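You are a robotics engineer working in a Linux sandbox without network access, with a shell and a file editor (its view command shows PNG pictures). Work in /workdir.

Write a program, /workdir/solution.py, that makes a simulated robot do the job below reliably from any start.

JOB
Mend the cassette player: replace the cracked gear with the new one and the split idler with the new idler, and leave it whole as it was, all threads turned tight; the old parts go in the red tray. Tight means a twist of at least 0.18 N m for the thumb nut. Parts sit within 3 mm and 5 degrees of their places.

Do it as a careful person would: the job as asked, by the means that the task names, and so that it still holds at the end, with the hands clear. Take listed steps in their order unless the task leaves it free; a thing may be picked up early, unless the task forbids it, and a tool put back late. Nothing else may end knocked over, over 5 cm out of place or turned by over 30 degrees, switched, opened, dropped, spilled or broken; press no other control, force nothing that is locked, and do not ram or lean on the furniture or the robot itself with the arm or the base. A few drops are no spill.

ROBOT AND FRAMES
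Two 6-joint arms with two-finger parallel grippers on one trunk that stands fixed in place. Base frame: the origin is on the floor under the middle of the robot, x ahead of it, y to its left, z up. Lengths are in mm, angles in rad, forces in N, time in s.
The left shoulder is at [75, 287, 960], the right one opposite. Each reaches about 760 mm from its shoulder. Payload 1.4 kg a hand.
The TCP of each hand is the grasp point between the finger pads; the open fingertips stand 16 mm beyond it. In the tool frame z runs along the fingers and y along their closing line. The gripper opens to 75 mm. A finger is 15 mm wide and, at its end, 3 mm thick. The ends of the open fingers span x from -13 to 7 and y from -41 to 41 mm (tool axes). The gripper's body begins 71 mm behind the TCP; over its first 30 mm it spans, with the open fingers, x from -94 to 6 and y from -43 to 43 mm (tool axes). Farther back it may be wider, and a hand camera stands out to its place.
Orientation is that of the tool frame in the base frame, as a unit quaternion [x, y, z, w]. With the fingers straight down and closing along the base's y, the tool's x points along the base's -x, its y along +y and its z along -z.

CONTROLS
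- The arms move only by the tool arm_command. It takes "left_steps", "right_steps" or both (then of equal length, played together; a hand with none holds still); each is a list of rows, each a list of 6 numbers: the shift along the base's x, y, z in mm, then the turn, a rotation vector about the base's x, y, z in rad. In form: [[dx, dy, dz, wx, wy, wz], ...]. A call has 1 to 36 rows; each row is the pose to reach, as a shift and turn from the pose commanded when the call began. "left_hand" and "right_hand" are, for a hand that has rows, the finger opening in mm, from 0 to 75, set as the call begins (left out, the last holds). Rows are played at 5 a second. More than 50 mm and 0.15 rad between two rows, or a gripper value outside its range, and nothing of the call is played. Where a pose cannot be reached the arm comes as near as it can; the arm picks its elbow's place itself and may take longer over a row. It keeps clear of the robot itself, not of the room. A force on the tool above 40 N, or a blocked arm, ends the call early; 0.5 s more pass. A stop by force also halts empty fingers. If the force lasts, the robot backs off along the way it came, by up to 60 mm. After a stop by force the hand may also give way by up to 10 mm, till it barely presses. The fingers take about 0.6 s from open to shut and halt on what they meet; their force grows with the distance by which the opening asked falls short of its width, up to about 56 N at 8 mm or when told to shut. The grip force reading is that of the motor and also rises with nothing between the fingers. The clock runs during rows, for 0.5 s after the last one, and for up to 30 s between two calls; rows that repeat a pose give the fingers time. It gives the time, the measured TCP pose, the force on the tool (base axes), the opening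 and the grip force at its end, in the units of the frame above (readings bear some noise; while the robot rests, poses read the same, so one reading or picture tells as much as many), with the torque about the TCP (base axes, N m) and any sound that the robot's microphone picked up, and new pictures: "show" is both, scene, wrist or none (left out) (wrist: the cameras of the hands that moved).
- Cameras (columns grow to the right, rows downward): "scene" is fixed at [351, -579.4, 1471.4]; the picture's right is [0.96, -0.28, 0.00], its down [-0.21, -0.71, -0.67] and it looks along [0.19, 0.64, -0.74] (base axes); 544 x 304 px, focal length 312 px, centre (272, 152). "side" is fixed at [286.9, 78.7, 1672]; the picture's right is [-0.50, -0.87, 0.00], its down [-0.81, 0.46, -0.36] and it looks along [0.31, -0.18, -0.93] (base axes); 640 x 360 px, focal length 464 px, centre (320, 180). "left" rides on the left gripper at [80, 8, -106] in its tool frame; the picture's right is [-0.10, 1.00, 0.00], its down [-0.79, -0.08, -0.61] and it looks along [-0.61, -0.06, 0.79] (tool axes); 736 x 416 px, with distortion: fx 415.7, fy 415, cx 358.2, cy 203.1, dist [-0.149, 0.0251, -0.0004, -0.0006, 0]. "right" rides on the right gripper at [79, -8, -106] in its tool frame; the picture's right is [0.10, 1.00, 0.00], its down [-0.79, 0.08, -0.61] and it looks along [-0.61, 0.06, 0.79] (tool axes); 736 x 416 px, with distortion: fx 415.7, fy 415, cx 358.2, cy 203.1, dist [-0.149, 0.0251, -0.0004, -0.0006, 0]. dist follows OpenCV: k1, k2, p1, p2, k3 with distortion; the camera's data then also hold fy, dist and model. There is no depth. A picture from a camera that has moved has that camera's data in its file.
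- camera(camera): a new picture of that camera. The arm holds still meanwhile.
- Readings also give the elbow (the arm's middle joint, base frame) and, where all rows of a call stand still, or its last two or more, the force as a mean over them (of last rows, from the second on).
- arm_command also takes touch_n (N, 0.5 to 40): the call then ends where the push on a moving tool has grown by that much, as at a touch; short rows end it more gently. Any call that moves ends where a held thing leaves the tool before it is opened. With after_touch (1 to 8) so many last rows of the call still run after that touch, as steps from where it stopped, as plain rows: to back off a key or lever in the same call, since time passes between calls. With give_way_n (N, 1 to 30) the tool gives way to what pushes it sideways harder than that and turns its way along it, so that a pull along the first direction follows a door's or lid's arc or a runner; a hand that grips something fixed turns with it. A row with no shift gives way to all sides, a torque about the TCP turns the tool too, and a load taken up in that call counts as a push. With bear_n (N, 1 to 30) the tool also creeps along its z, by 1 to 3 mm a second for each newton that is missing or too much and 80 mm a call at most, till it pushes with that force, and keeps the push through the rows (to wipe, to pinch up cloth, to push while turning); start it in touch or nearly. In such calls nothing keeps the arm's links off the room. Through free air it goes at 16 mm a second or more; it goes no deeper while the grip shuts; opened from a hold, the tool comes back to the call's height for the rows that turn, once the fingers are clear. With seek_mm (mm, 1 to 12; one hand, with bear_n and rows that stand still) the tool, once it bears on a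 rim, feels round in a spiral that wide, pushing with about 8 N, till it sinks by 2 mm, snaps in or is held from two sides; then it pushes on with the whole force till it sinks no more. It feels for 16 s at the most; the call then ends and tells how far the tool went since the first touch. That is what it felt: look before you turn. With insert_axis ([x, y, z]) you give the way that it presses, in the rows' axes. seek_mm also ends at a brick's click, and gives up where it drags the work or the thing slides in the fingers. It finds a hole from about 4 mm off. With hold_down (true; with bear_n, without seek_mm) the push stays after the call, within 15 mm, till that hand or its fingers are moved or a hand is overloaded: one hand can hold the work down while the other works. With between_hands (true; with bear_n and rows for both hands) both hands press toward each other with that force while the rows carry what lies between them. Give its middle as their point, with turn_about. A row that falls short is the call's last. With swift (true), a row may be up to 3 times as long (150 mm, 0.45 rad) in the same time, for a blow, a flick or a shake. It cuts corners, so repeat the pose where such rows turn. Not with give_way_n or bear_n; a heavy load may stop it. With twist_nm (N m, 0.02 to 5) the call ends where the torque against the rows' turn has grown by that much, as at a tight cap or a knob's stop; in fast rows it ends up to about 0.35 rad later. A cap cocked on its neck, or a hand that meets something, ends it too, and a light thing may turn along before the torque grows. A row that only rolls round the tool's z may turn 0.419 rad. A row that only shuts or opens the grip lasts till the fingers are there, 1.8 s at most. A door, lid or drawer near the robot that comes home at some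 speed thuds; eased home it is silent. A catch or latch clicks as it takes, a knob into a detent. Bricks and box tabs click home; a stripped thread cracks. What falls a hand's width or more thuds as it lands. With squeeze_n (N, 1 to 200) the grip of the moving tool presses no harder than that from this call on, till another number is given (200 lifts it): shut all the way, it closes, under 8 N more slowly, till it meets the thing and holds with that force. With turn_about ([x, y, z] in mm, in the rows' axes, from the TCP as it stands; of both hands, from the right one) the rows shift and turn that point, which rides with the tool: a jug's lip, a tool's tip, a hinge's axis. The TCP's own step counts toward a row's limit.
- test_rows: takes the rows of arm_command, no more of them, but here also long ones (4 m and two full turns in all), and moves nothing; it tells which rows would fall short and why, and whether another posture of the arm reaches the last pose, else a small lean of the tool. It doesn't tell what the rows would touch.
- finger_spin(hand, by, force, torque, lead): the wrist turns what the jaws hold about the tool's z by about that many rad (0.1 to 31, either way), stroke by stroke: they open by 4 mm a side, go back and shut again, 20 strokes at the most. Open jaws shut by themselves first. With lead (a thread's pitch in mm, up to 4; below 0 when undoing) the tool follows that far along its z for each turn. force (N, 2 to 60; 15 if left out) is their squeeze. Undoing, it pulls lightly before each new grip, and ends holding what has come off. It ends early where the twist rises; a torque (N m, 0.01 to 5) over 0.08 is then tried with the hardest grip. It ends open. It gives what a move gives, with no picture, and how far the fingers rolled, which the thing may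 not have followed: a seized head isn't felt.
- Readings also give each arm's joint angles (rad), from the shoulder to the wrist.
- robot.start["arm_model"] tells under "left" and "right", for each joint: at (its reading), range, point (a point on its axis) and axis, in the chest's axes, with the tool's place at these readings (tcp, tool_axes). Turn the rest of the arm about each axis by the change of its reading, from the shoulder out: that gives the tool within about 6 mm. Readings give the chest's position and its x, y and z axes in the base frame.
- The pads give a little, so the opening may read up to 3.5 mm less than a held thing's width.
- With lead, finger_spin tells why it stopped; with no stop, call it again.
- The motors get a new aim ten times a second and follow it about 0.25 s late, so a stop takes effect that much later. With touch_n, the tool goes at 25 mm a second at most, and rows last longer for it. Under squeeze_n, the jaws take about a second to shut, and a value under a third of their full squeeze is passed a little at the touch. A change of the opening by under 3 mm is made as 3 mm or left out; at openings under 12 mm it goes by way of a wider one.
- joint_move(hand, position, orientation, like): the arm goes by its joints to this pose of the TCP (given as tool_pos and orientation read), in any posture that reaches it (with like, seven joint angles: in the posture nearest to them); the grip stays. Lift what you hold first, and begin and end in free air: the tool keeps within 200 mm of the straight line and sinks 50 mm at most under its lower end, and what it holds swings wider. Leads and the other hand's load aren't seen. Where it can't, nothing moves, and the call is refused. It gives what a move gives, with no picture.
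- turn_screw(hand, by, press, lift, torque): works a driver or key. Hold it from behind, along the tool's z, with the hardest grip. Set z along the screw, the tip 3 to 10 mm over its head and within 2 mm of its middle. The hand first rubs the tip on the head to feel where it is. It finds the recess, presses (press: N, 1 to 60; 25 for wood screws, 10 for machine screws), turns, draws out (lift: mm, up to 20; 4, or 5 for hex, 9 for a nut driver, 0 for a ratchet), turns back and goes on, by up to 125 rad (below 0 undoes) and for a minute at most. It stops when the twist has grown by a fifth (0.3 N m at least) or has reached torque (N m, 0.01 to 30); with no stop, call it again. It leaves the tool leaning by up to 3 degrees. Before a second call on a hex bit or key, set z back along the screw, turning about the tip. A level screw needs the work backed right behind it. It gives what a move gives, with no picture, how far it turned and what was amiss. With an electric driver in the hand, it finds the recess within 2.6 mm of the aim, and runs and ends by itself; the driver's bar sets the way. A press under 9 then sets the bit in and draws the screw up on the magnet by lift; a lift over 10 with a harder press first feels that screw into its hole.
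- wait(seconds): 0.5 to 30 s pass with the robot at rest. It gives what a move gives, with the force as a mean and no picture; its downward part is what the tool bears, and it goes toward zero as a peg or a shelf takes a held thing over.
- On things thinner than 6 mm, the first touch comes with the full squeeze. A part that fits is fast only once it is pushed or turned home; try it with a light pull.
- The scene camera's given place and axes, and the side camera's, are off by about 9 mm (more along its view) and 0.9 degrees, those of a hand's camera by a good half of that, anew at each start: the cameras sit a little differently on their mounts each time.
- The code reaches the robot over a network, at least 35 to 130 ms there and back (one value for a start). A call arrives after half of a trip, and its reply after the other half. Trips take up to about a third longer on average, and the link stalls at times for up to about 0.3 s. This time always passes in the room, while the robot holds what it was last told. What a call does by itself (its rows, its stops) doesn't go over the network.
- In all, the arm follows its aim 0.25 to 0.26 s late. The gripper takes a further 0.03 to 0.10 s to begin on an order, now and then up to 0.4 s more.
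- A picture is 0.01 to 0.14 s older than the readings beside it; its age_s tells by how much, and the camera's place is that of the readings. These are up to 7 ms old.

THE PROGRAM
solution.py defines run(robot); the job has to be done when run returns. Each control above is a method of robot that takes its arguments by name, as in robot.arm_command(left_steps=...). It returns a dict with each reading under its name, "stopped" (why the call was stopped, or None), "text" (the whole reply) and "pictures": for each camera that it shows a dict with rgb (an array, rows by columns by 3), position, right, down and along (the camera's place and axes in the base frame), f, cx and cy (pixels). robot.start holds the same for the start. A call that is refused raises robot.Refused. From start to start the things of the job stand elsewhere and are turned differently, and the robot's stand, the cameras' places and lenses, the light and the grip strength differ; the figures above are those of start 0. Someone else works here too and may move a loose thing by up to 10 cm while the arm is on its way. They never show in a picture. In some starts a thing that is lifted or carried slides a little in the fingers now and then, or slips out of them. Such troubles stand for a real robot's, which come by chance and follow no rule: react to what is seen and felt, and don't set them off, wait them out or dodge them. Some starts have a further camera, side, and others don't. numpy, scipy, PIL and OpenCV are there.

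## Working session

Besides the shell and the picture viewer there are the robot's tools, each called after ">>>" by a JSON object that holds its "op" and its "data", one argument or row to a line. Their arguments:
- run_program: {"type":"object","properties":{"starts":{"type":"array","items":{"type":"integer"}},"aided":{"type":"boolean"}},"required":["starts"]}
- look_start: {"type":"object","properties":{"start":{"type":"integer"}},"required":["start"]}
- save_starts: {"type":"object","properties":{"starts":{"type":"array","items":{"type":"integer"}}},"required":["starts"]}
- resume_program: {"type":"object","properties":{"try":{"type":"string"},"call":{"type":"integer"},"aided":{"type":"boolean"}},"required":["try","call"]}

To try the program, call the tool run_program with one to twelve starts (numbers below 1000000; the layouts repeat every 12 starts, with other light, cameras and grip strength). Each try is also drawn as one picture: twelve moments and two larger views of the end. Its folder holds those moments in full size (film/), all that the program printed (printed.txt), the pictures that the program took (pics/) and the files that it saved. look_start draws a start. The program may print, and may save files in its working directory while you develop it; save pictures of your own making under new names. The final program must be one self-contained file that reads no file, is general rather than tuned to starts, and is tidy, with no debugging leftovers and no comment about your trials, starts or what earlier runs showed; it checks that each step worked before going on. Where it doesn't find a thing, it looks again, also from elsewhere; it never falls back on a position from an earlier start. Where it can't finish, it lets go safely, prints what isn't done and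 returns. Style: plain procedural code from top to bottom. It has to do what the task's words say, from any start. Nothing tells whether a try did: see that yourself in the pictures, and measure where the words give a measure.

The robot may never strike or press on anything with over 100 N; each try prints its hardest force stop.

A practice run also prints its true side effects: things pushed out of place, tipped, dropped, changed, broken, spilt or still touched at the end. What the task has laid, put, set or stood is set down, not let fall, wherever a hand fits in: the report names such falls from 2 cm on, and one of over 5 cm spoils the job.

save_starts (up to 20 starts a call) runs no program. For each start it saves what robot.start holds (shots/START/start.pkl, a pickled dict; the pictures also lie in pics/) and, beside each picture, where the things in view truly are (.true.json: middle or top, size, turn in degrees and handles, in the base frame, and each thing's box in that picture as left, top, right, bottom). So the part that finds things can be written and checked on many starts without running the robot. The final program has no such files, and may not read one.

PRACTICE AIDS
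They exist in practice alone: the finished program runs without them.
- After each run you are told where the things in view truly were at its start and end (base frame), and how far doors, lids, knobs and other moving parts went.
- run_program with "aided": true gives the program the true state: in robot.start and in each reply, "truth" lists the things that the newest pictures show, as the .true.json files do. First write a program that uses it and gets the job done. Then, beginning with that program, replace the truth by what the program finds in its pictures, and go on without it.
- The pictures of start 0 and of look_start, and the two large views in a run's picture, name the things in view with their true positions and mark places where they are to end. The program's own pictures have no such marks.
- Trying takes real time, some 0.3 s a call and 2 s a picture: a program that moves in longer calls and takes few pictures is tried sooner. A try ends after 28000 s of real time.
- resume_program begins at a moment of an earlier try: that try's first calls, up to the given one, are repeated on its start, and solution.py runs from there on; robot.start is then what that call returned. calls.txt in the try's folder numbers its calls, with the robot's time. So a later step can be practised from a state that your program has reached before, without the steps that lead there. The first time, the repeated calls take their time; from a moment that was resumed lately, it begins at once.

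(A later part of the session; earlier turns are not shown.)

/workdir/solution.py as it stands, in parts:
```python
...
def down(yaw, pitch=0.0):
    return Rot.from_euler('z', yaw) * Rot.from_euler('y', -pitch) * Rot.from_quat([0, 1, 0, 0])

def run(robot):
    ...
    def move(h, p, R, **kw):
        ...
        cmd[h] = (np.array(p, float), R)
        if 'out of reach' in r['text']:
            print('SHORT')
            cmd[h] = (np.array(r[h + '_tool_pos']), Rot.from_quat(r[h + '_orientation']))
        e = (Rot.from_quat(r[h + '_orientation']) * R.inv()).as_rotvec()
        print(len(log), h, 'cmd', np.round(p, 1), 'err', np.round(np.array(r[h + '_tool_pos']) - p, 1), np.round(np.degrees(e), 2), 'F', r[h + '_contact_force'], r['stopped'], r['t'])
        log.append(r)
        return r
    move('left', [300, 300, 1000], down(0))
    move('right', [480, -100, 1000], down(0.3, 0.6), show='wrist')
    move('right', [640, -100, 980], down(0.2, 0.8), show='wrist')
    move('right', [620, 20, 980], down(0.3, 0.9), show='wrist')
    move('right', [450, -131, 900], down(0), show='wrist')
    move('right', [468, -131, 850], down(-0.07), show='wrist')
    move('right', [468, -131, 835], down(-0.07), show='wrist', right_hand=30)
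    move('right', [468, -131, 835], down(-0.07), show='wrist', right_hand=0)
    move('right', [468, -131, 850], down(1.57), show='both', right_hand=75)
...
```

```bash
cd /workdir; cat > mont.py <<'E'
import sys,cv2,numpy as np
def mont(ims,out,cols=2,scale=1.0,labels=None):
    H=max(i.shape[0] for i in ims);W=max(i.shape[1] for i in ims)
    o=[]
    for k,i in enumerate(ims):
        c=np.zeros((H,W,3),np.uint8);c[:i.shape[0],:i.shape[1]]=i
        if scale!=1:c=cv2.resize(c,None,fx=scale,fy=scale,interpolation=cv2.INTER_CUBIC if scale>1 else cv2.INTER_AREA)
        if labels: cv2.putText(c,str(labels[k]),(4,14),0,0.5,(0,255,255),1)
        o.append(c)
    while len(o)%cols:o.append(np.zeros_like(o[0]))
    cv2.imwrite(out,np.vstack([np.hstack(o[i:i+cols]) for i in range(0,len(o),cols)]))
if __name__=='__main__':
    out,cols,scale=sys.argv[1],int(sys.argv[2]),float(sys.argv[3])
    fs=sys.argv[4:]
    mont([cv2.imread(f) for f in fs],out,cols,scale,[f.split('/')[-1] for f in fs])
E
P=runs/003_start10/pics
python3 -c "
import cv2
from mont import mont
mont([cv2.imread('$P/%s_right.png'%k)[::-1,::-1] for k in ('002','004','005')],'v/a.png',1,1.6)"
python3 mont.py v/b.png 2 1.3 $P/{006,008,009,010,011,012}_right.png
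python3 mont.py v/c.png 2 1.3 $P/{013,014,015,016}_right.png $P/0{18,20}_left.png
```

```text
(no output)
```

View /workdir/v/a.png

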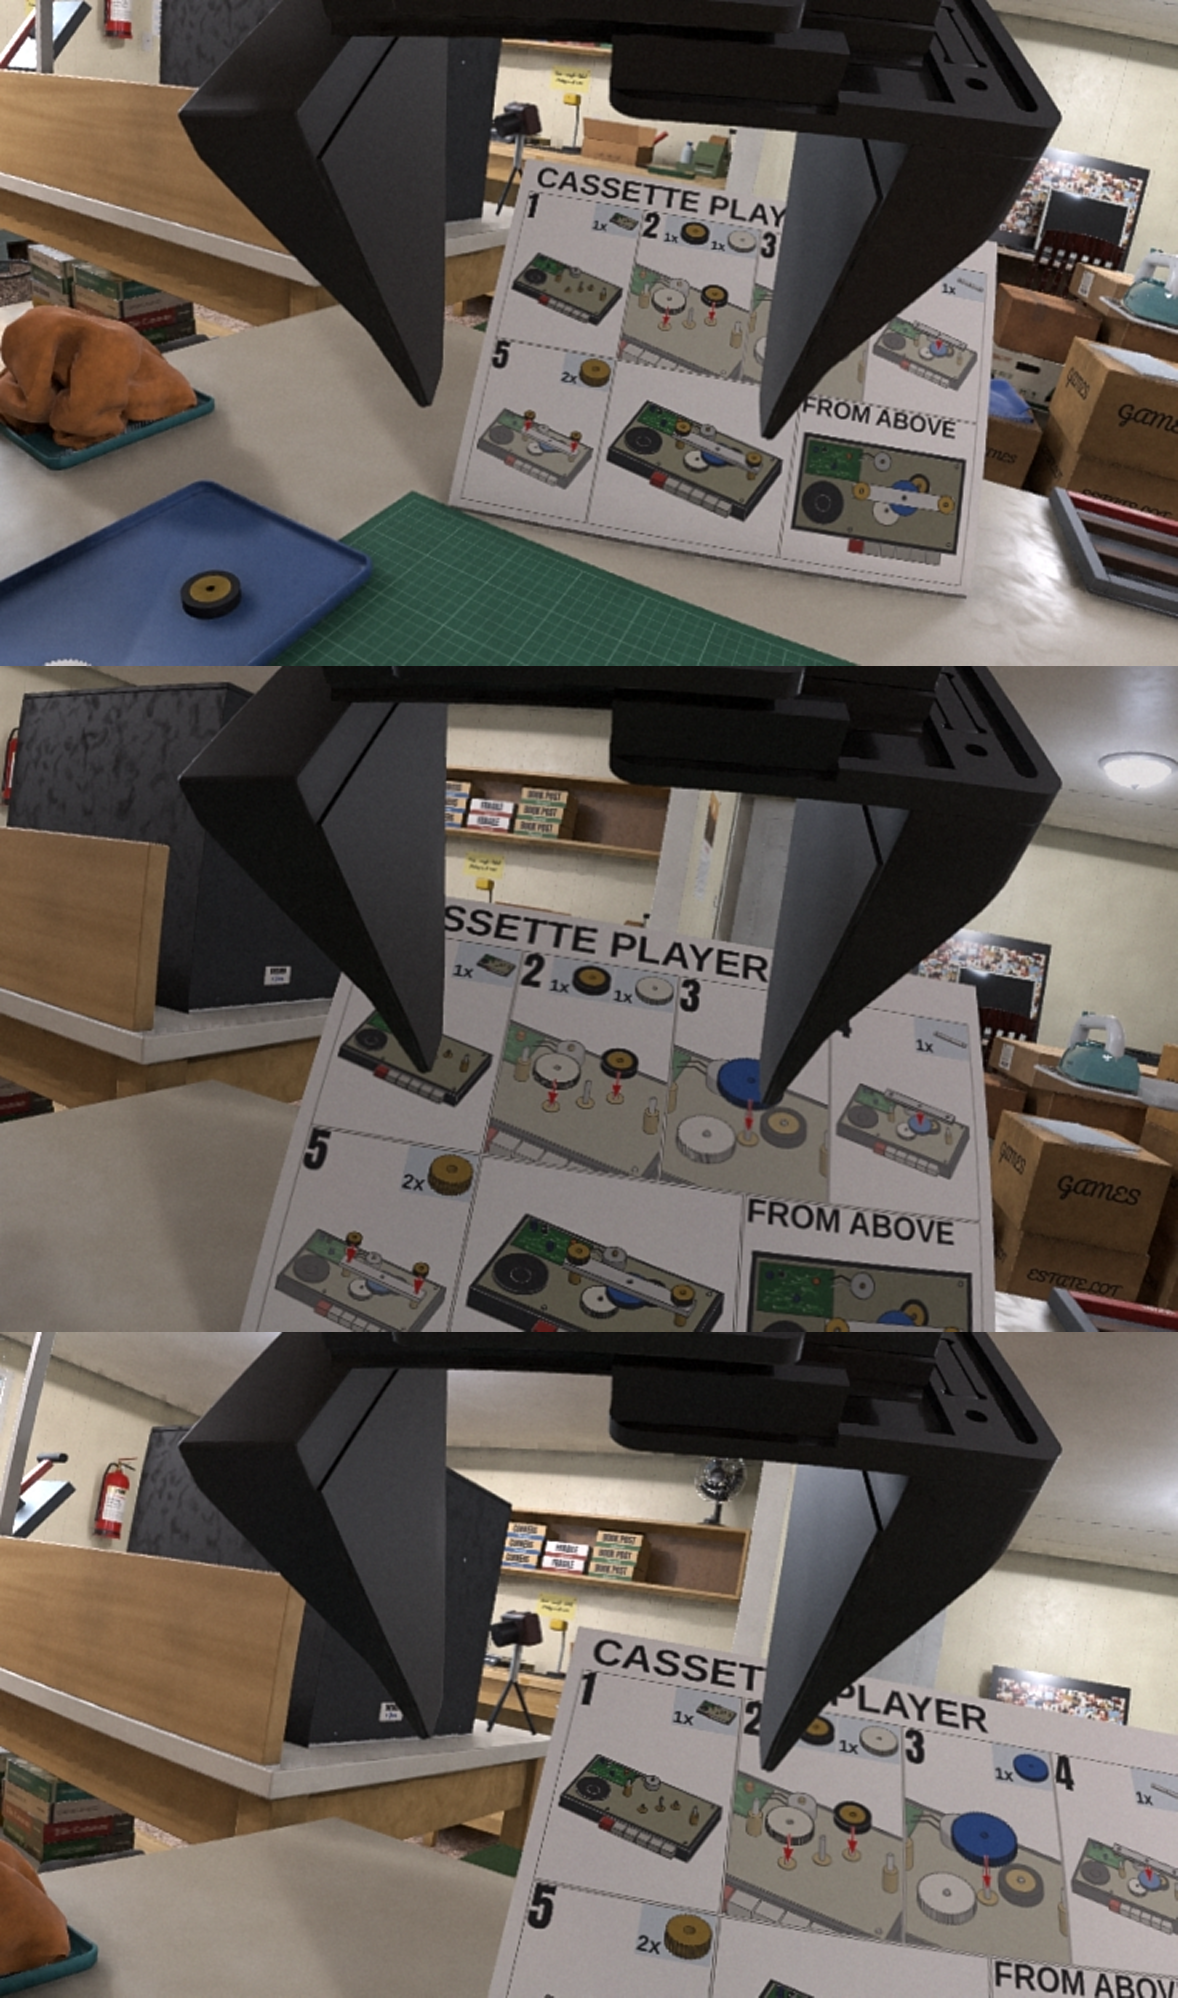

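View /workdir/v/b.png

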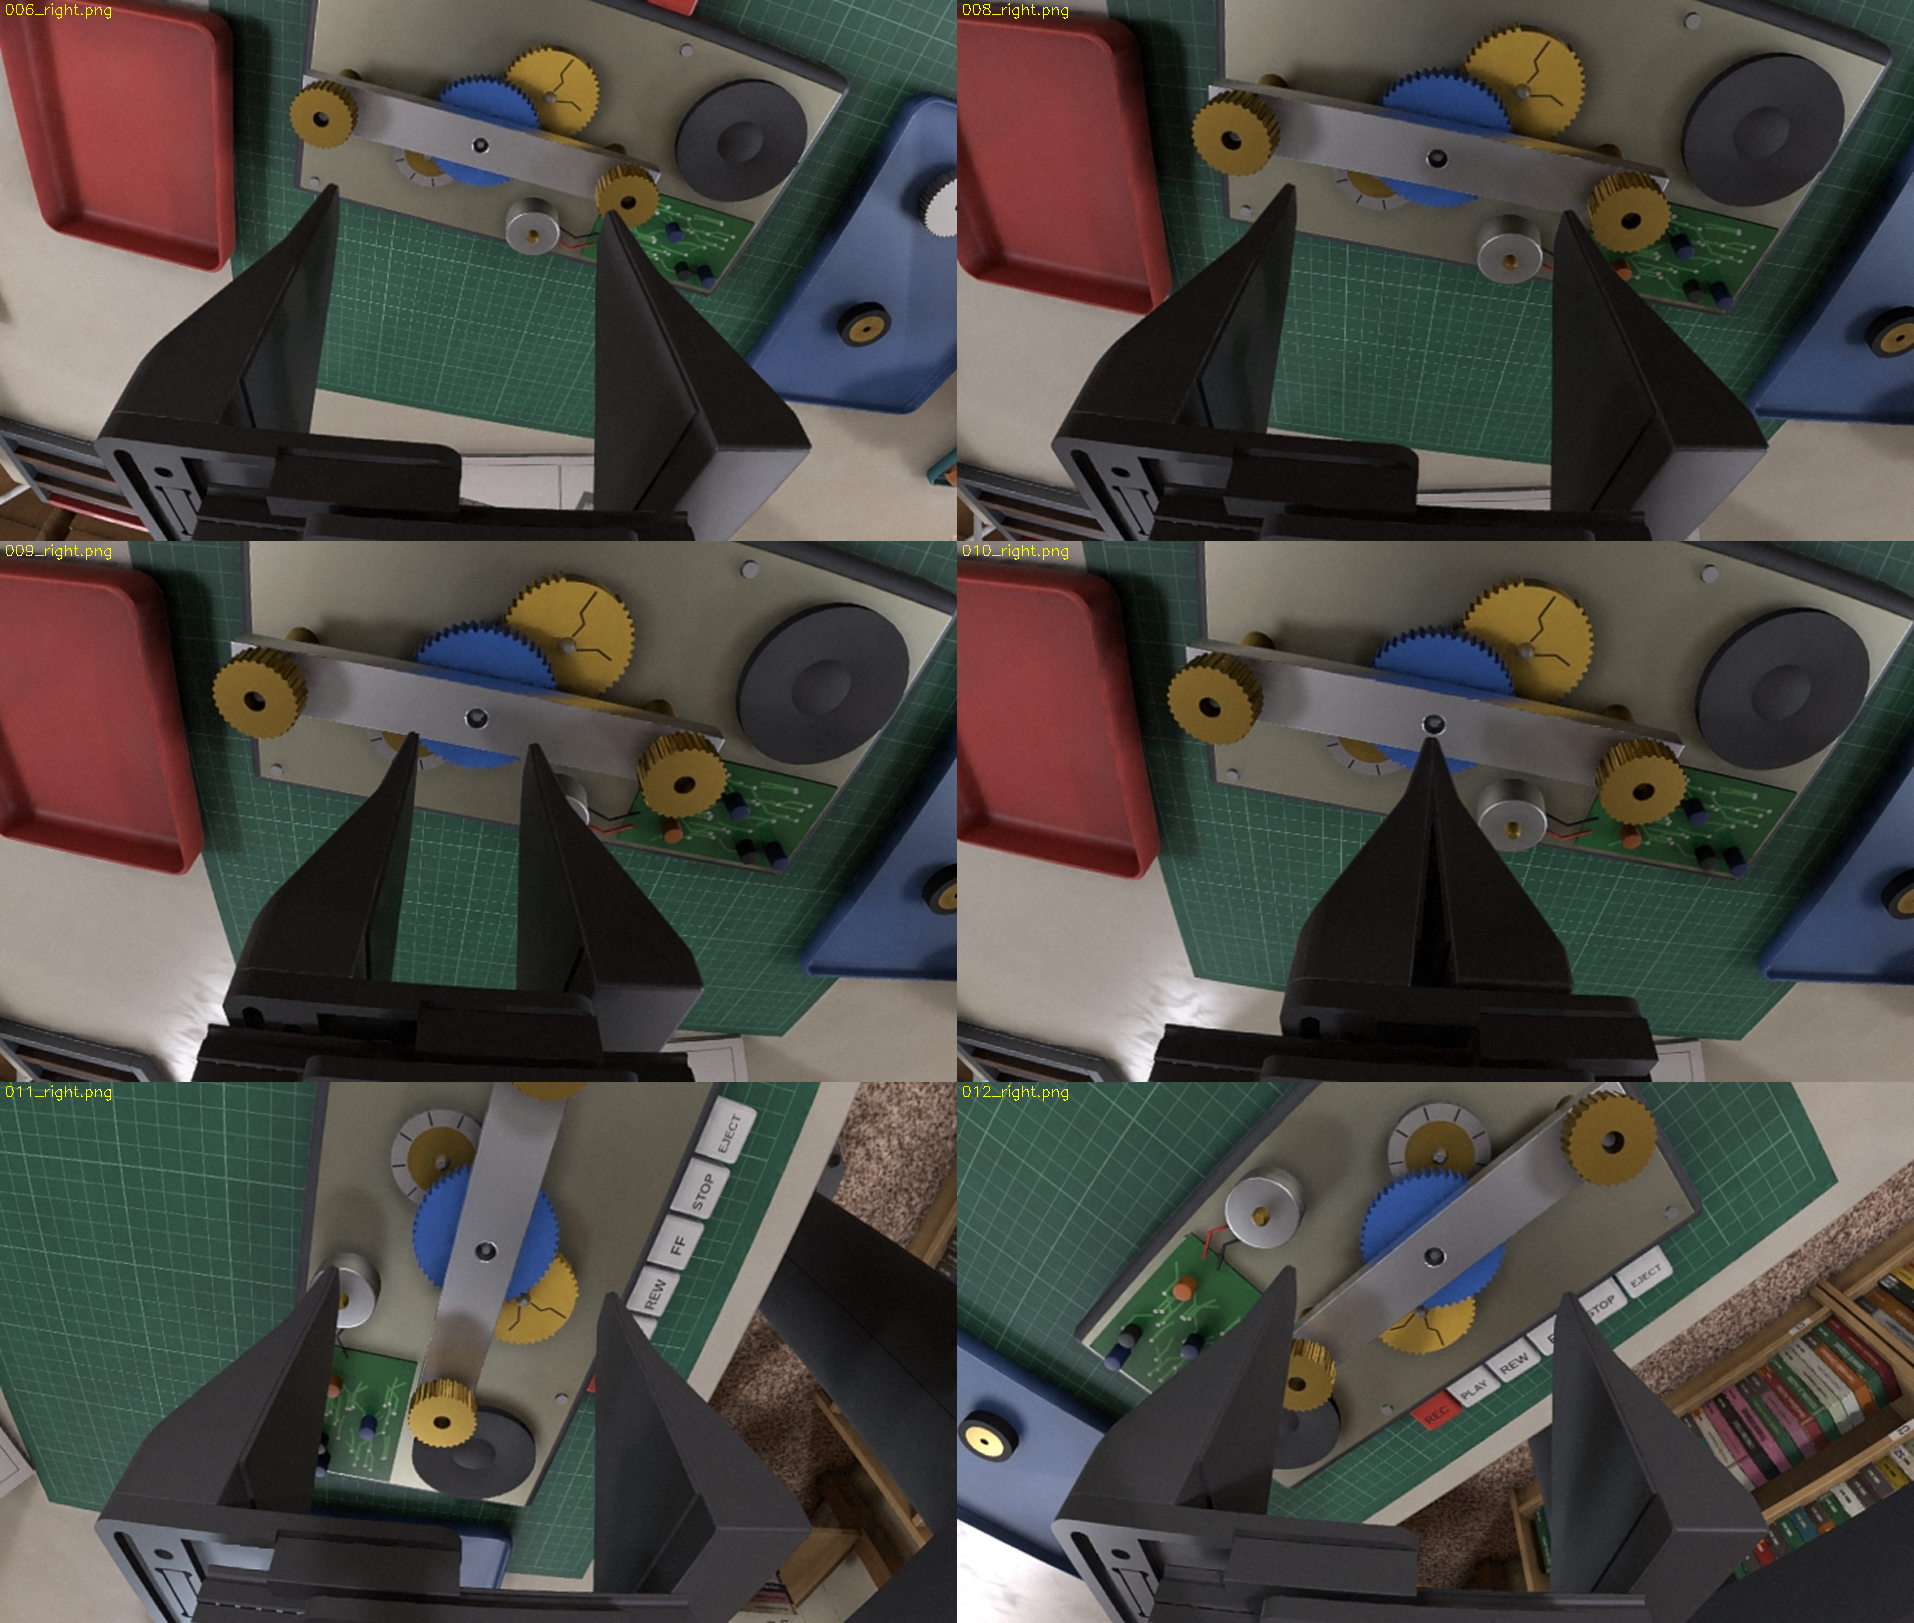

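View /workdir/v/c.png

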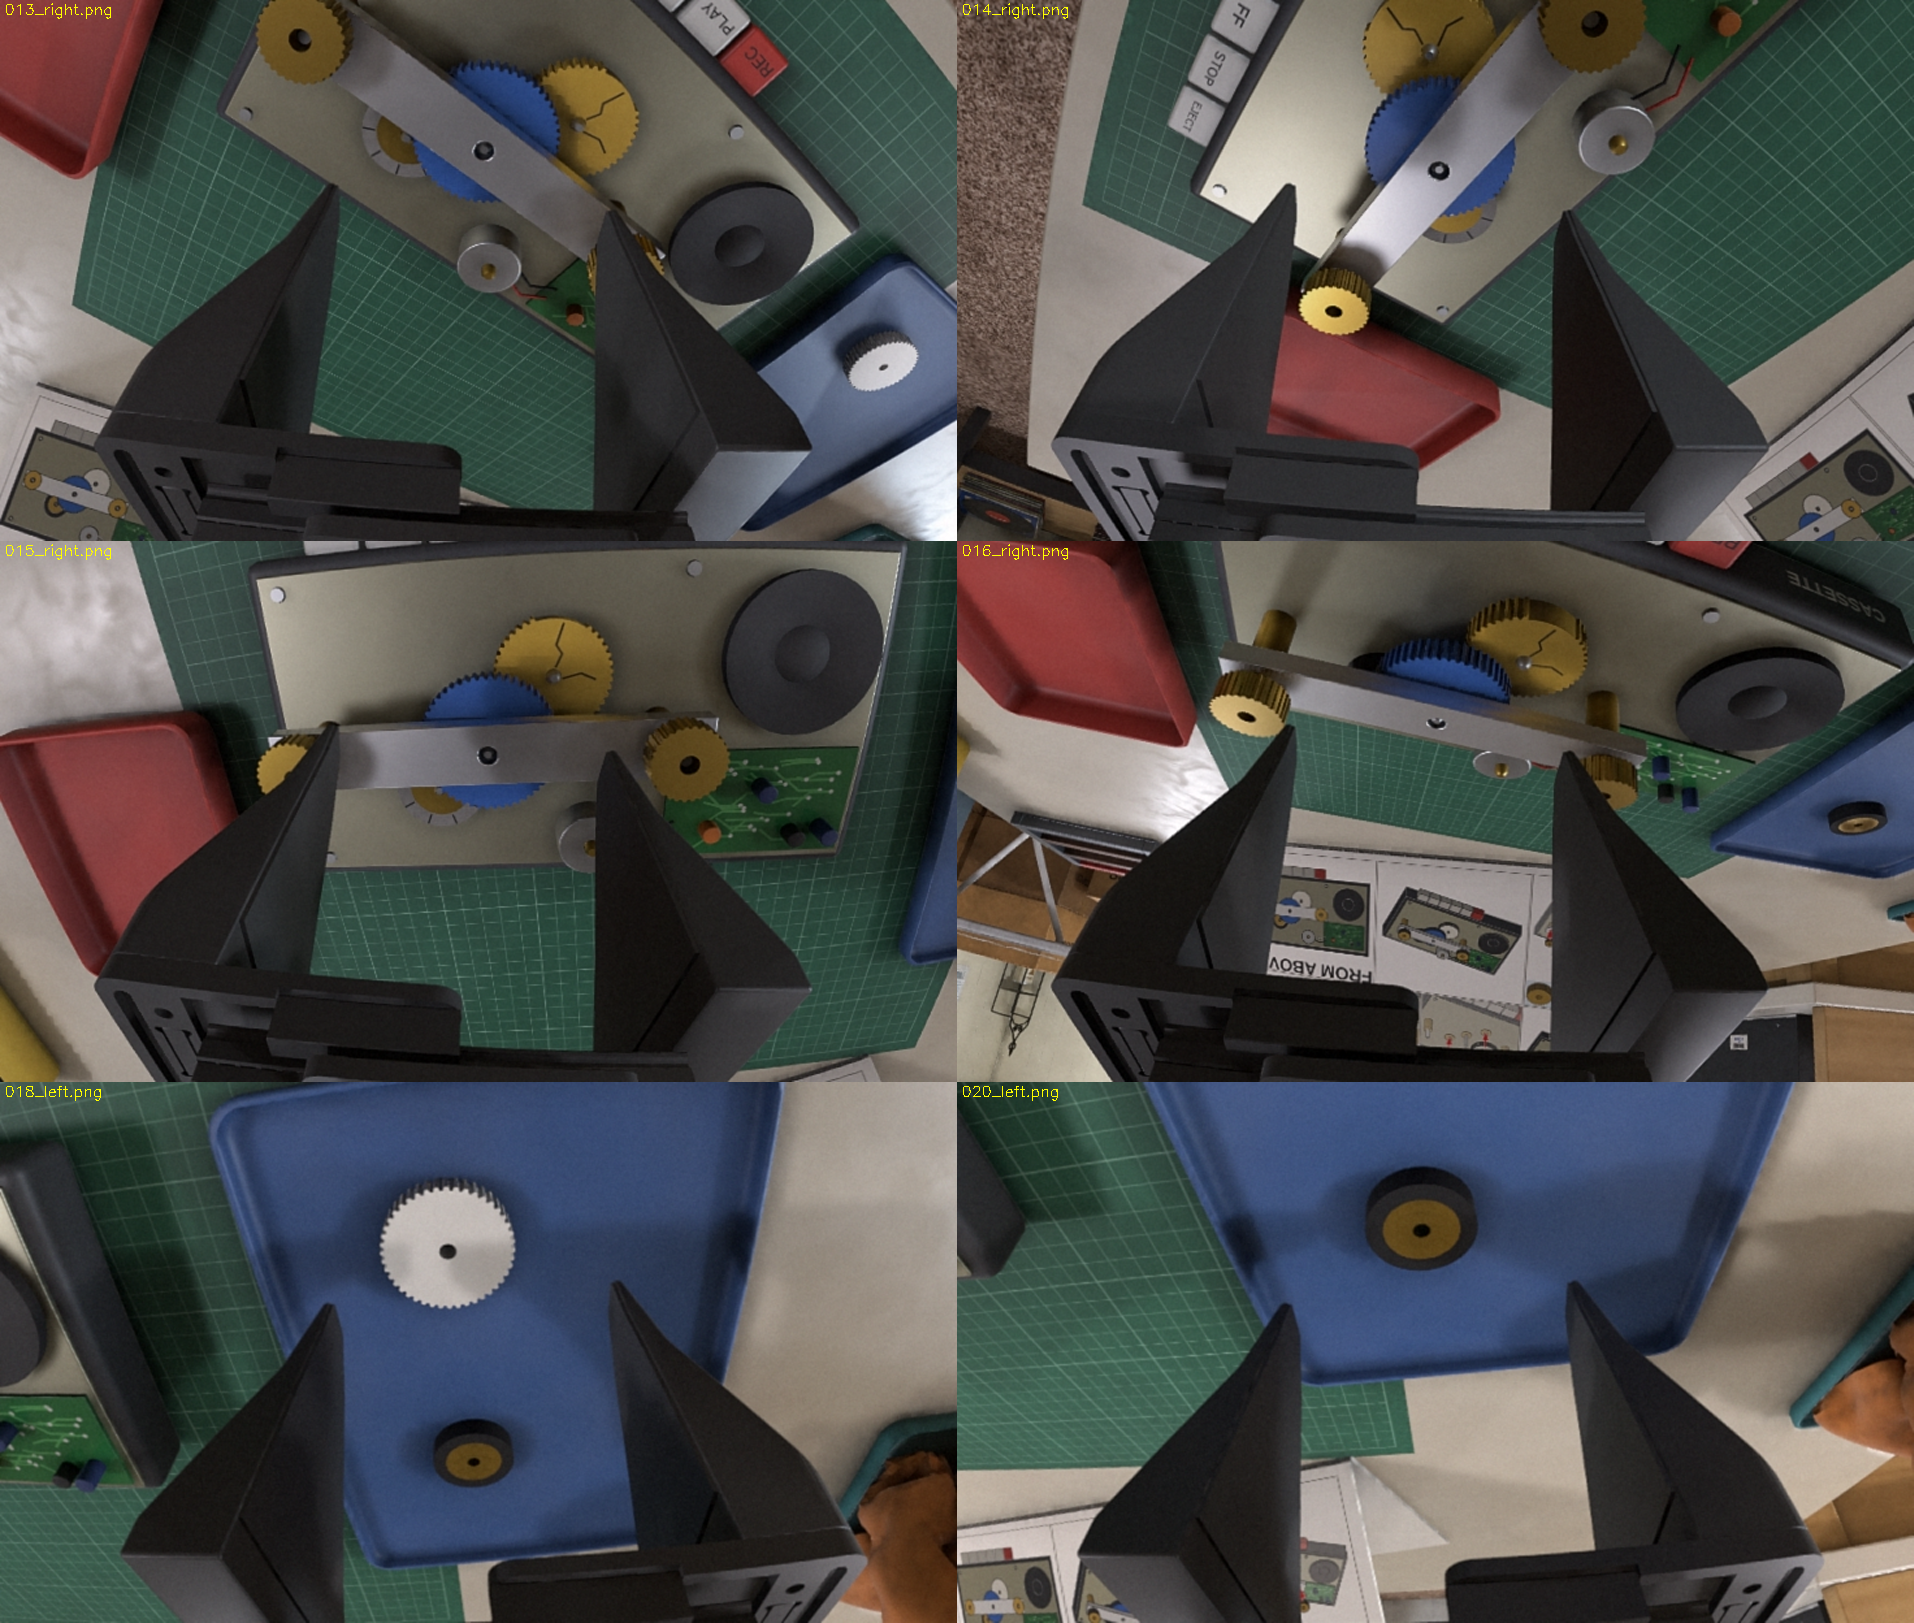

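```bash
cd /workdir; cat > zoom.py <<'E'
import sys,cv2,numpy as np
def zoom(im,x0,y0,x1,y1,s,step=20,gamma=1.0):
    c=im[y0:y1,x0:x1]
    if gamma!=1:c=(255*(c/255.)**gamma).astype(np.uint8)
    c=cv2.resize(c,None,fx=s,fy=s,interpolation=cv2.INTER_CUBIC)
    if step:
      for x in range((x0//step+1)*step,x1,step):
        X=int((x-x0+.5)*s);cv2.line(c,(X,0),(X,6),(0,255,255),1);cv2.putText(c,str(x),(X-12,18),0,0.38,(0,255,255),1)
      for y in range((y0//step+1)*step,y1,step):
        Y=int((y-y0+.5)*s);cv2.line(c,(0,Y),(6,Y),(0,255,255),1);cv2.putText(c,str(y),(8,Y+4),0,0.38,(0,255,255),1)
    return c
if __name__=='__main__':
    f,out=sys.argv[1:3];a=list(map(int,sys.argv[3:8]));g=float(sys.argv[8]) if len(sys.argv)>8 else 1
    cv2.imwrite(out,zoom(cv2.imread(f),*a,gamma=g))
E
P=runs/003_start10/pics
python3 zoom.py $P/015_right.png v/a.png 160 0 736 280 3
python3 zoom.py $P/016_right.png v/b.png 160 0 736 240 3
cat > tmp3.py <<'E'
import json,glob,numpy as np
acc={}
for s in range(12):
    th={}
    for f in glob.glob(f'shots/{s}/pics/*.true.json'):
        for t in json.load(open(f))['things']:
            th[(t['name'],tuple(t.get('centre',t.get('top'))))]=t
    nuts=[np.array(c) for (n,c) in th if n=='thumb nut'];nuts.sort(key=lambda c:c[1])
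    o=(nuts[0]+nuts[1]+[np.array(c) for (n,c) in th if n=='reel wheel'][0])/3
    X=(nuts[0]-nuts[1])[:2];acc.setdefault('len',[]).append([np.linalg.norm(X)]);X/=np.linalg.norm(X);Y=np.array([-X[1],X[0]])
    for (n,c) in th:
        if n in('cracked gear','split idler','cassette player'):
            d=(np.array(c)-o)[:2];acc.setdefault(n,[]).append([d@X,d@Y])
for k,v in acc.items():print(k,np.mean(v,0),np.std(v,0))
E
python3 tmp3.py
```

```text
len [130.07265776] [0.43247634]
cassette player [-34.95949028  -8.88475197] [0.37328252 0.3804876 ]
cracked gear [-24.04144629 -21.94278777] [0.30501627 0.26225785]
split idler [20.6171306  20.37803776] [0.31102844 0.26974825]
```

View /workdir/v/a.png

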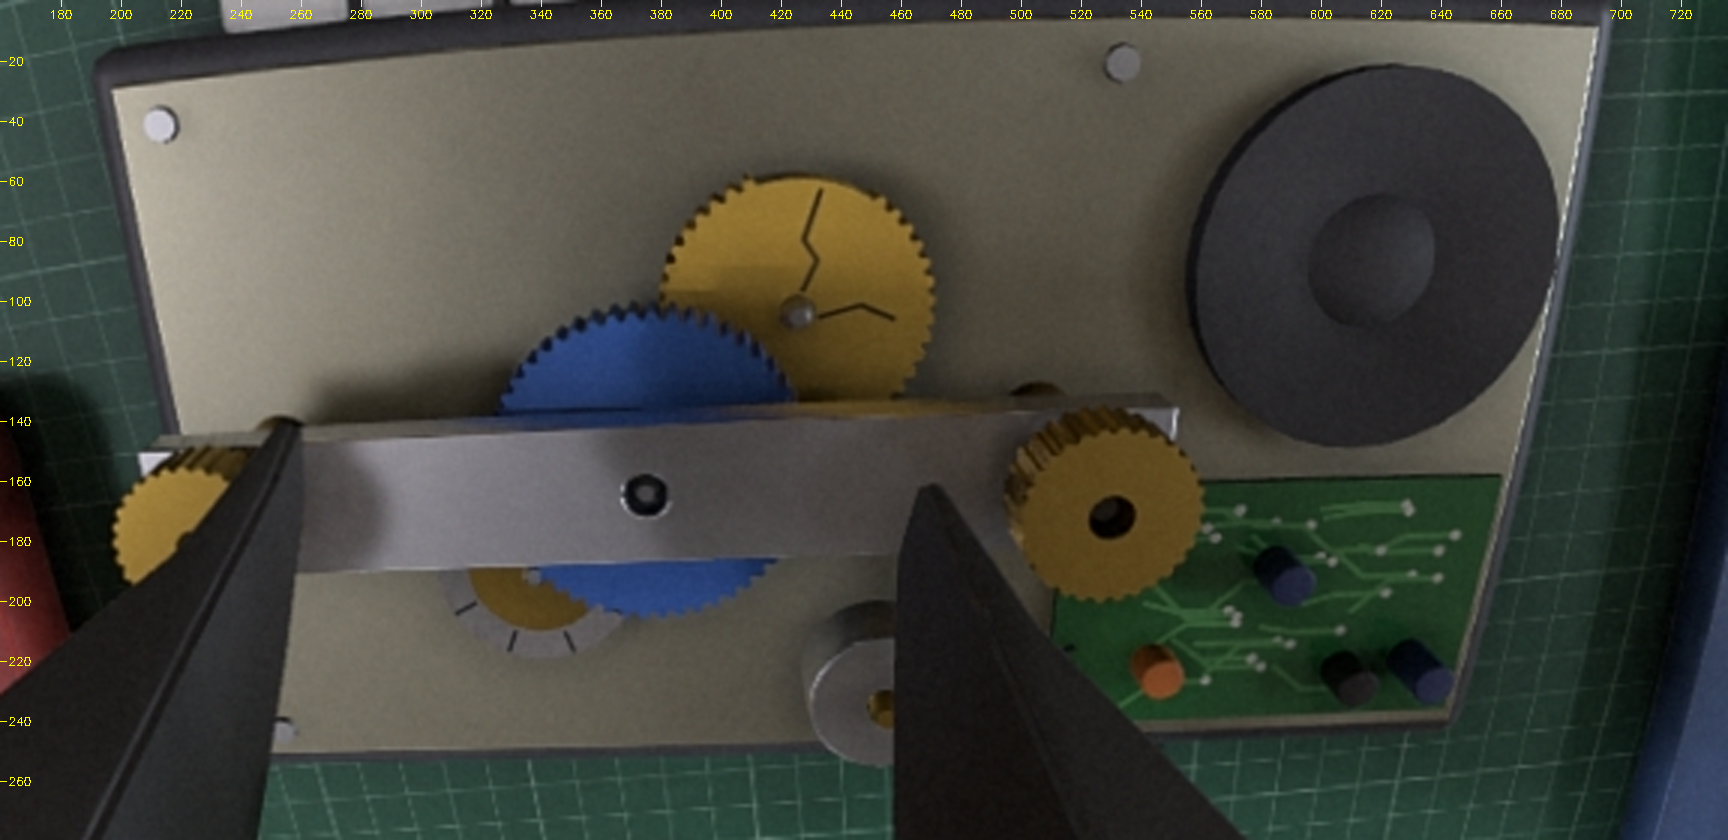

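View /workdir/v/b.png

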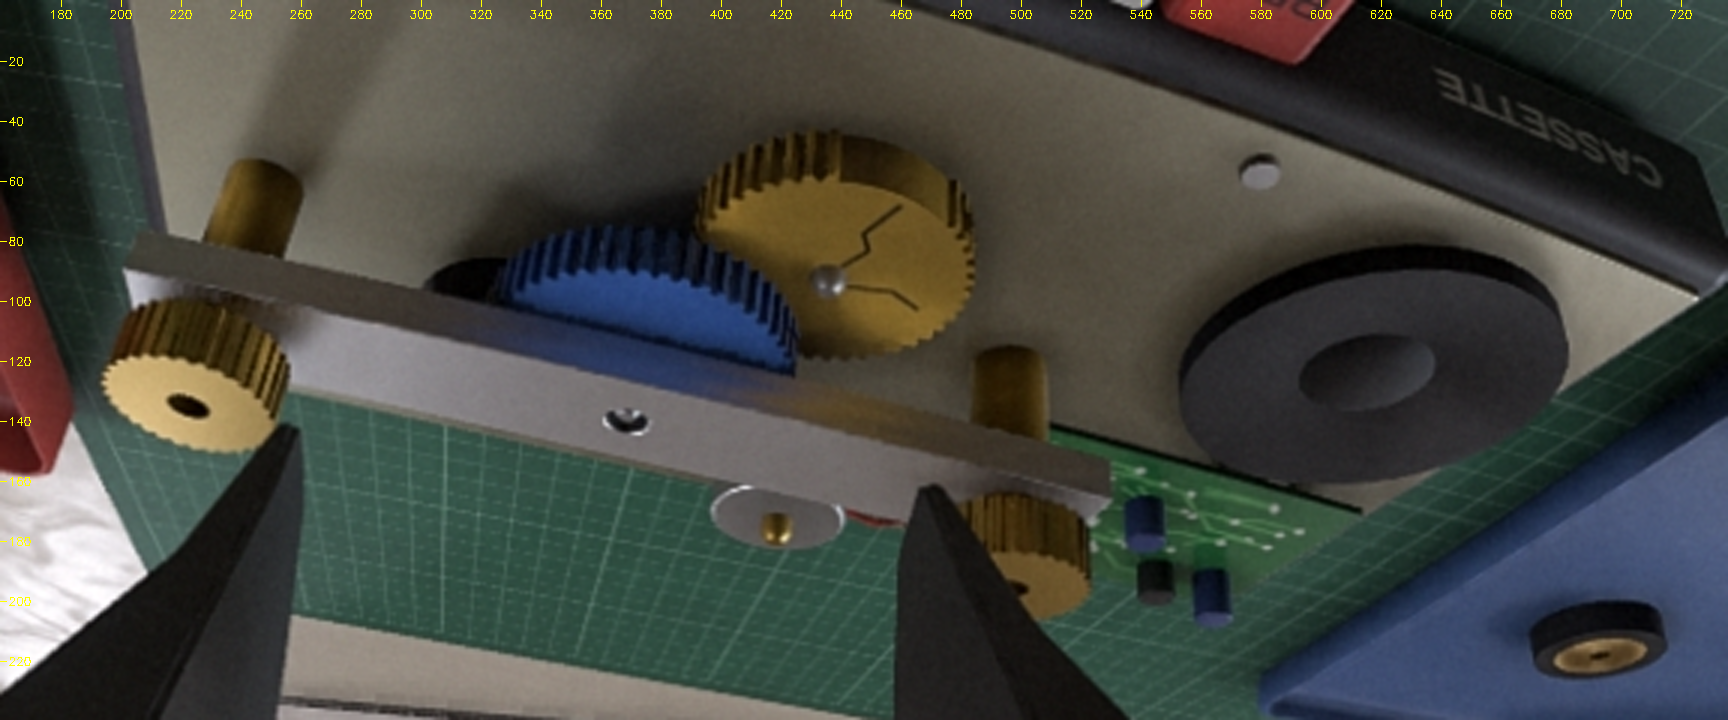

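```bash
cd /workdir; cat > ba0.py <<'E'
import json,numpy as np,cv2,pickle
from scipy.optimize import least_squares
from scipy.spatial.transform import Rotation as Rot
P='runs/003_start10/pics/'
def m(ox,oy,d): return {k:((v[0]-ox+.5)/1.3-.5,(v[1]-oy+.5)/1.3-.5) for k,v in d.items()}
def z(d): return {k:(160+(v[0]+.5)/3-.5,(v[1]+.5)/3-.5) for k,v in d.items()}
obs={
'006':m(0,0,dict(nB=(321,119),bar=(481,145),nA=(628,202),g=(550,98),s2=(686,50),s3=(314,181),mo=(533,237))),
'008':m(957,0,dict(nB=(1231,140),bar=(1437,158),nA=(1631,220),g=(1523,92),s2=(1693,21),s3=(1245,211),mo=(1511,263))),
'009':m(0,541,dict(nB=(255,701),bar=(477,718),nA=(684,784),g=(568,647),s2=(750,569),s3=(277,769))),
'011':m(0,1082,dict(bar=(486,1251),nA=(442,1422),g=(523,1301),s2=(561,1398),i=(442,1163),mo=(342,1300))),
'012':m(957,1082,dict(nB=(1613,1141),bar=(1435,1256),nA=(1297,1384),i=(1440,1155),s1=(1672,1212),s2=(1386,1408),mo=(1261,1217))),
'013':m(0,0,dict(nB=(300,40),bar=(483,150),g=(578,125),s2=(736,131),s3=(246,113),mo=(488,271))),
'014':m(957,0,dict(nA=(1594,22),bar=(1438,170),nB=(1333,311),g=(1429,51),s1=(1219,190),s3=(1442,311),mo=(1619,146))),
'015':z(dict(c1=(111,89),c2=(1597,28),s1=(160,125),s2=(1123,63),s3=(284,731),bar=(646,495),nA=(1111,517),g=(797,313),pcb=(1500,477))),
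'016':z(dict(nB=(188,406),bar=(626,421),g=(827,281),s2=(1260,173),mo=(777,531),pcb=(1360,512),c2=(1696,296))),
}
fixed=dict(nA=(-65,0,75),nB=(65,0,75),bar=(0,0,61))
free=dict(g=(-24,-22,44),i=(20.5,20.5,44),s1=(80,-60,33),s2=(-80,-60,33),s3=(80,60,33),mo=(-35,50,60),c2=(-155,-65,32),pcb=(-155,10,33))
names=list(free)
Rw=Rot.from_euler('z',-93.9,degrees=True).as_matrix();tw=np.array([467.6,-131,740])
cams={}
for k in obs:
    c=json.load(open(P+k+'_right.json'));R=np.array([c['right'],c['down'],c['along']]).T
    cams[k]=(Rot.from_matrix(Rw.T@R),Rw.T@(np.array(c['position'])-tw))
K=np.array([[415.7,0,358.2],[0,415,203.1],[0,0,1]]);D=np.array(c['dist'])
def pose(k,x): return Rot.from_rotvec(x[:3])*cams[k][0],cams[k][1]+x[3:]
def res(x):
    pts=dict(fixed);pts.update({n:x[3*i:3*i+3] for i,n in enumerate(names)});r=[(pts['s1'][2]-pts['s3'][2])*5,(pts['s1'][2]-pts['s2'][2])*5]
    for j,k in enumerate(obs):
        y=x[3*len(names)+6*j:][:6];R,t=pose(k,y)
        for n,uv in obs[k].items():
            if n in pts:
                u=cv2.projectPoints(R.inv().apply(np.array(pts[n],float)-t)[None],np.zeros(3),np.zeros(3),K,D)[0].ravel();r+=list(u-uv)
        r+=list(y[:3]/0.5)+list(y[3:]/100)
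    return np.array(r)
s=least_squares(res,np.r_[np.ravel(list(free.values())),np.zeros(6*len(obs))],loss='soft_l1')
print('rms',np.sqrt(np.mean(s.fun**2)))
for i,n in enumerate(names):print(n,np.round(s.x[3*i:3*i+3],2))
out={}
for j,k in enumerate(obs):
    y=s.x[3*len(names)+6*j:][:6];R,t=pose(k,y);out[k]=(R.as_matrix(),t)
    print(k,'rot err(base)',np.round(np.degrees(Rw@y[:3]),2),'cam pos err',np.round(Rw@y[3:],1))
pickle.dump(out,open('ba0.pkl','wb'))
ims=[]
for k in ('015','012'):
    R,t=out[k];X,Y=np.meshgrid(np.arange(-170,100,.16),np.arange(80,-100,-.16));W=np.c_[X.ravel(),Y.ravel(),np.full(X.size,32.)]
    u=cv2.projectPoints((W-t)@R,np.zeros(3),np.zeros(3),K,D)[0].reshape(*X.shape,2).astype(np.float32)
    im=cv2.remap(cv2.imread(P+k+'_right.png'),u,None,cv2.INTER_CUBIC)
    for x in range(-160,100,10):cv2.line(im,(int((x+170)/.16),0),(int((x+170)/.16),12),(0,255,255));cv2.putText(im,str(x),(int((x+170)/.16)-12,26),0,.45,(0,255,255))
    for y in range(-90,80,10):cv2.line(im,(0,int((80-y)/.16)),(12,int((80-y)/.16)),(0,255,255));cv2.putText(im,str(y),(14,int((80-y)/.16)+4),0,.45,(0,255,255))
    cv2.imwrite(f'v/r{k}.png',im)
E
python3 ba0.py
```

```text
rms 0.2091269057636103
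g [-24.22 -21.88  42.73]
i [20.84 20.78 43.93]
s1 [ 76.14 -57.33  32.72]
s2 [-74.89 -56.74  32.7 ]
s3 [76.79 57.72 32.72]
mo [-38.59  46.68  48.37]
c2 [-153.22  -62.41   30.66]
pcb [-149.4    12.77   32.72]
006 rot err(base) [-4.63 -1.26  4.31] cam pos err [-3.   2.4  5. ]
008 rot err(base) [-4.78 -1.04  4.2 ] cam pos err [-3.6  2.5  4.3]
009 rot err(base) [-4.83 -1.25  4.14] cam pos err [-4.7  2.7  4.4]
011 rot err(base) [-3.33 -2.02  4.52] cam pos err [ 7.7  7.2 14.3]
012 rot err(base) [-3.4  -1.01  4.3 ] cam pos err [ 9.1 13.5 13. ]
013 rot err(base) [-4.66 -1.57  4.11] cam pos err [-0.1  3.1  8.9]
014 rot err(base) [-4.95  0.12  4.21] cam pos err [-9.2  9.6 -4. ]
015 rot err(base) [-4.33 -1.16  4.63] cam pos err [-3.6  4.1  1.6]
016 rot err(base) [-5.67 -1.44  1.77] cam pos err [-5.9 -1.4  2.4]
```

View /workdir/v/r015.png

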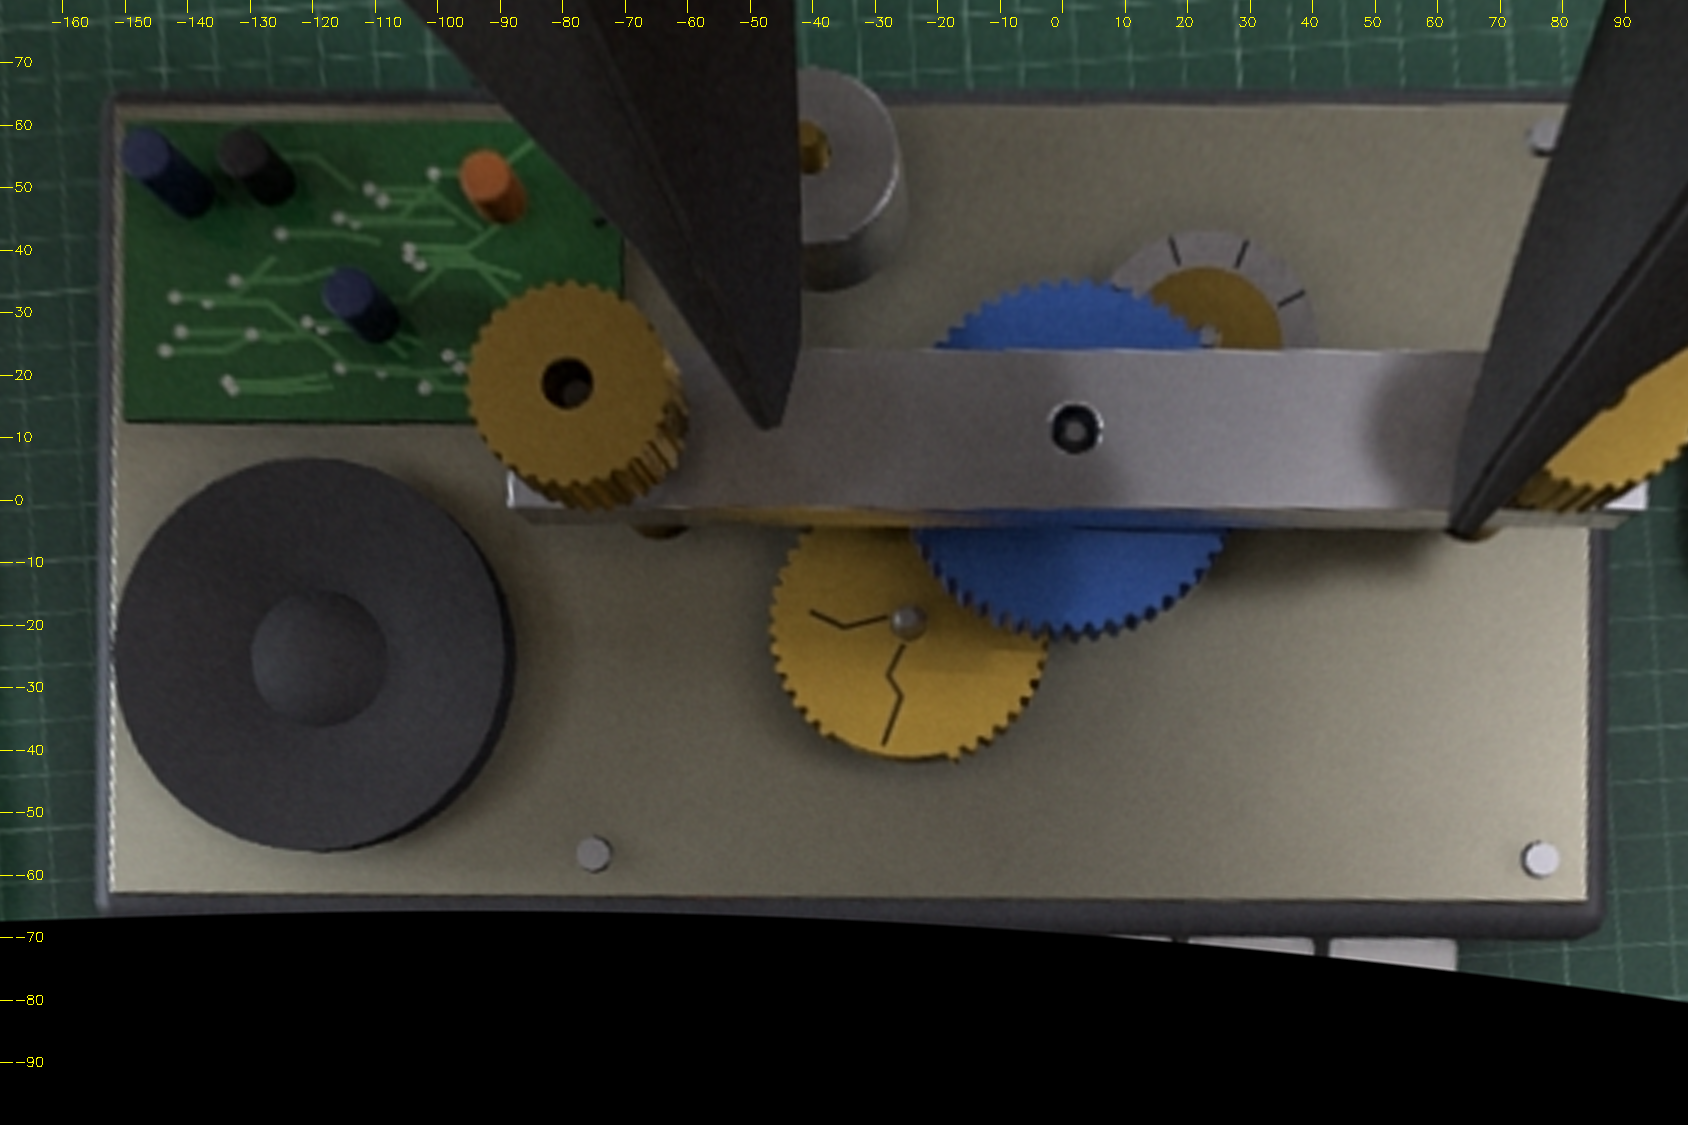

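```bash
cd /workdir; python3 - <<'E'
s=open('solution.py').read()
head=s[:s.index("    move('left', [300, 300, 1000]")]
open('explore_head.py','w').write(head)
body='''    rng = np.random.default_rng(0)
    for h, sg in (('left', 1), ('right', -1)):
        move(h, [380, 380 * sg, 950], down(0))
        for o in (75, 50, 25, 0):
            move(h, [430, (420 if h == 'left' else -480), 880], down(0.0 if h == 'left' else -0.6), show='wrist', **{h + '_hand': o})
    move('left', [300, 300, 1000], down(0))
    move('right', [400, -200, 900], down(0), right_hand=30)
    for k in range(30):
        yaw = rng.uniform(-1.2, 1.9)
        p = np.array([450, -125, 850]) + rng.uniform(-1, 1, 3) * [30, 60, 0] + [0, 0, rng.uniform(0, 40)]
        R = Rot.from_rotvec(rng.uniform(-1, 1, 3) * [0.12, 0.08, 0] + [0, -0.06, 0]) * down(yaw)
        move('right', p, R, show='wrist')
    p = np.array([455, -120, 860.])
    for ax in range(6):
        for sg in (1, -1):
            d = np.zeros(6); d[ax] = sg * (15 if ax < 3 else 0.1)
            move('right', p + d[:3], Rot.from_rotvec(d[3:]) * down(0.3))
            move('right', p, down(0.3), show='wrist')
    for k in range(12):
        move('right', p + [0.5 * (k + 1), 0, 0], down(0.3))
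    for k in range(12):
        move('right', p + [6 - 0.5 * (k + 1), 0, 0], down(0.3))
    move('right', [570, -150, 860], down(0.3, 0.4), right_hand=0)
    move('right', [570, -150, 772], down(0.3, 0.4), show='both')
    for k in range(4):
        r = robot.arm_command(right_steps=[[-3 * i, 0, 0, 0, 0, 0] for i in range(1, 6)], touch_n=20, show='both')
        print(r['text'][r['text'].index('right_tool_pos'):], [t for t in r['truth'] if 'player' in t['name']])
        log.append(r)
        if r['stopped']: break
    r = robot.arm_command(right_steps=[[10, 0, 0, 0, 0, 0], [15, 0, 30, 0, 0, 0], [15, 0, 70, 0, 0, 0]])
    pickle.dump((robot.start, log), open('log.pkl', 'wb'))
'''
open('solution.py','w').write(head+body)
E
```

```text
(no output)
```

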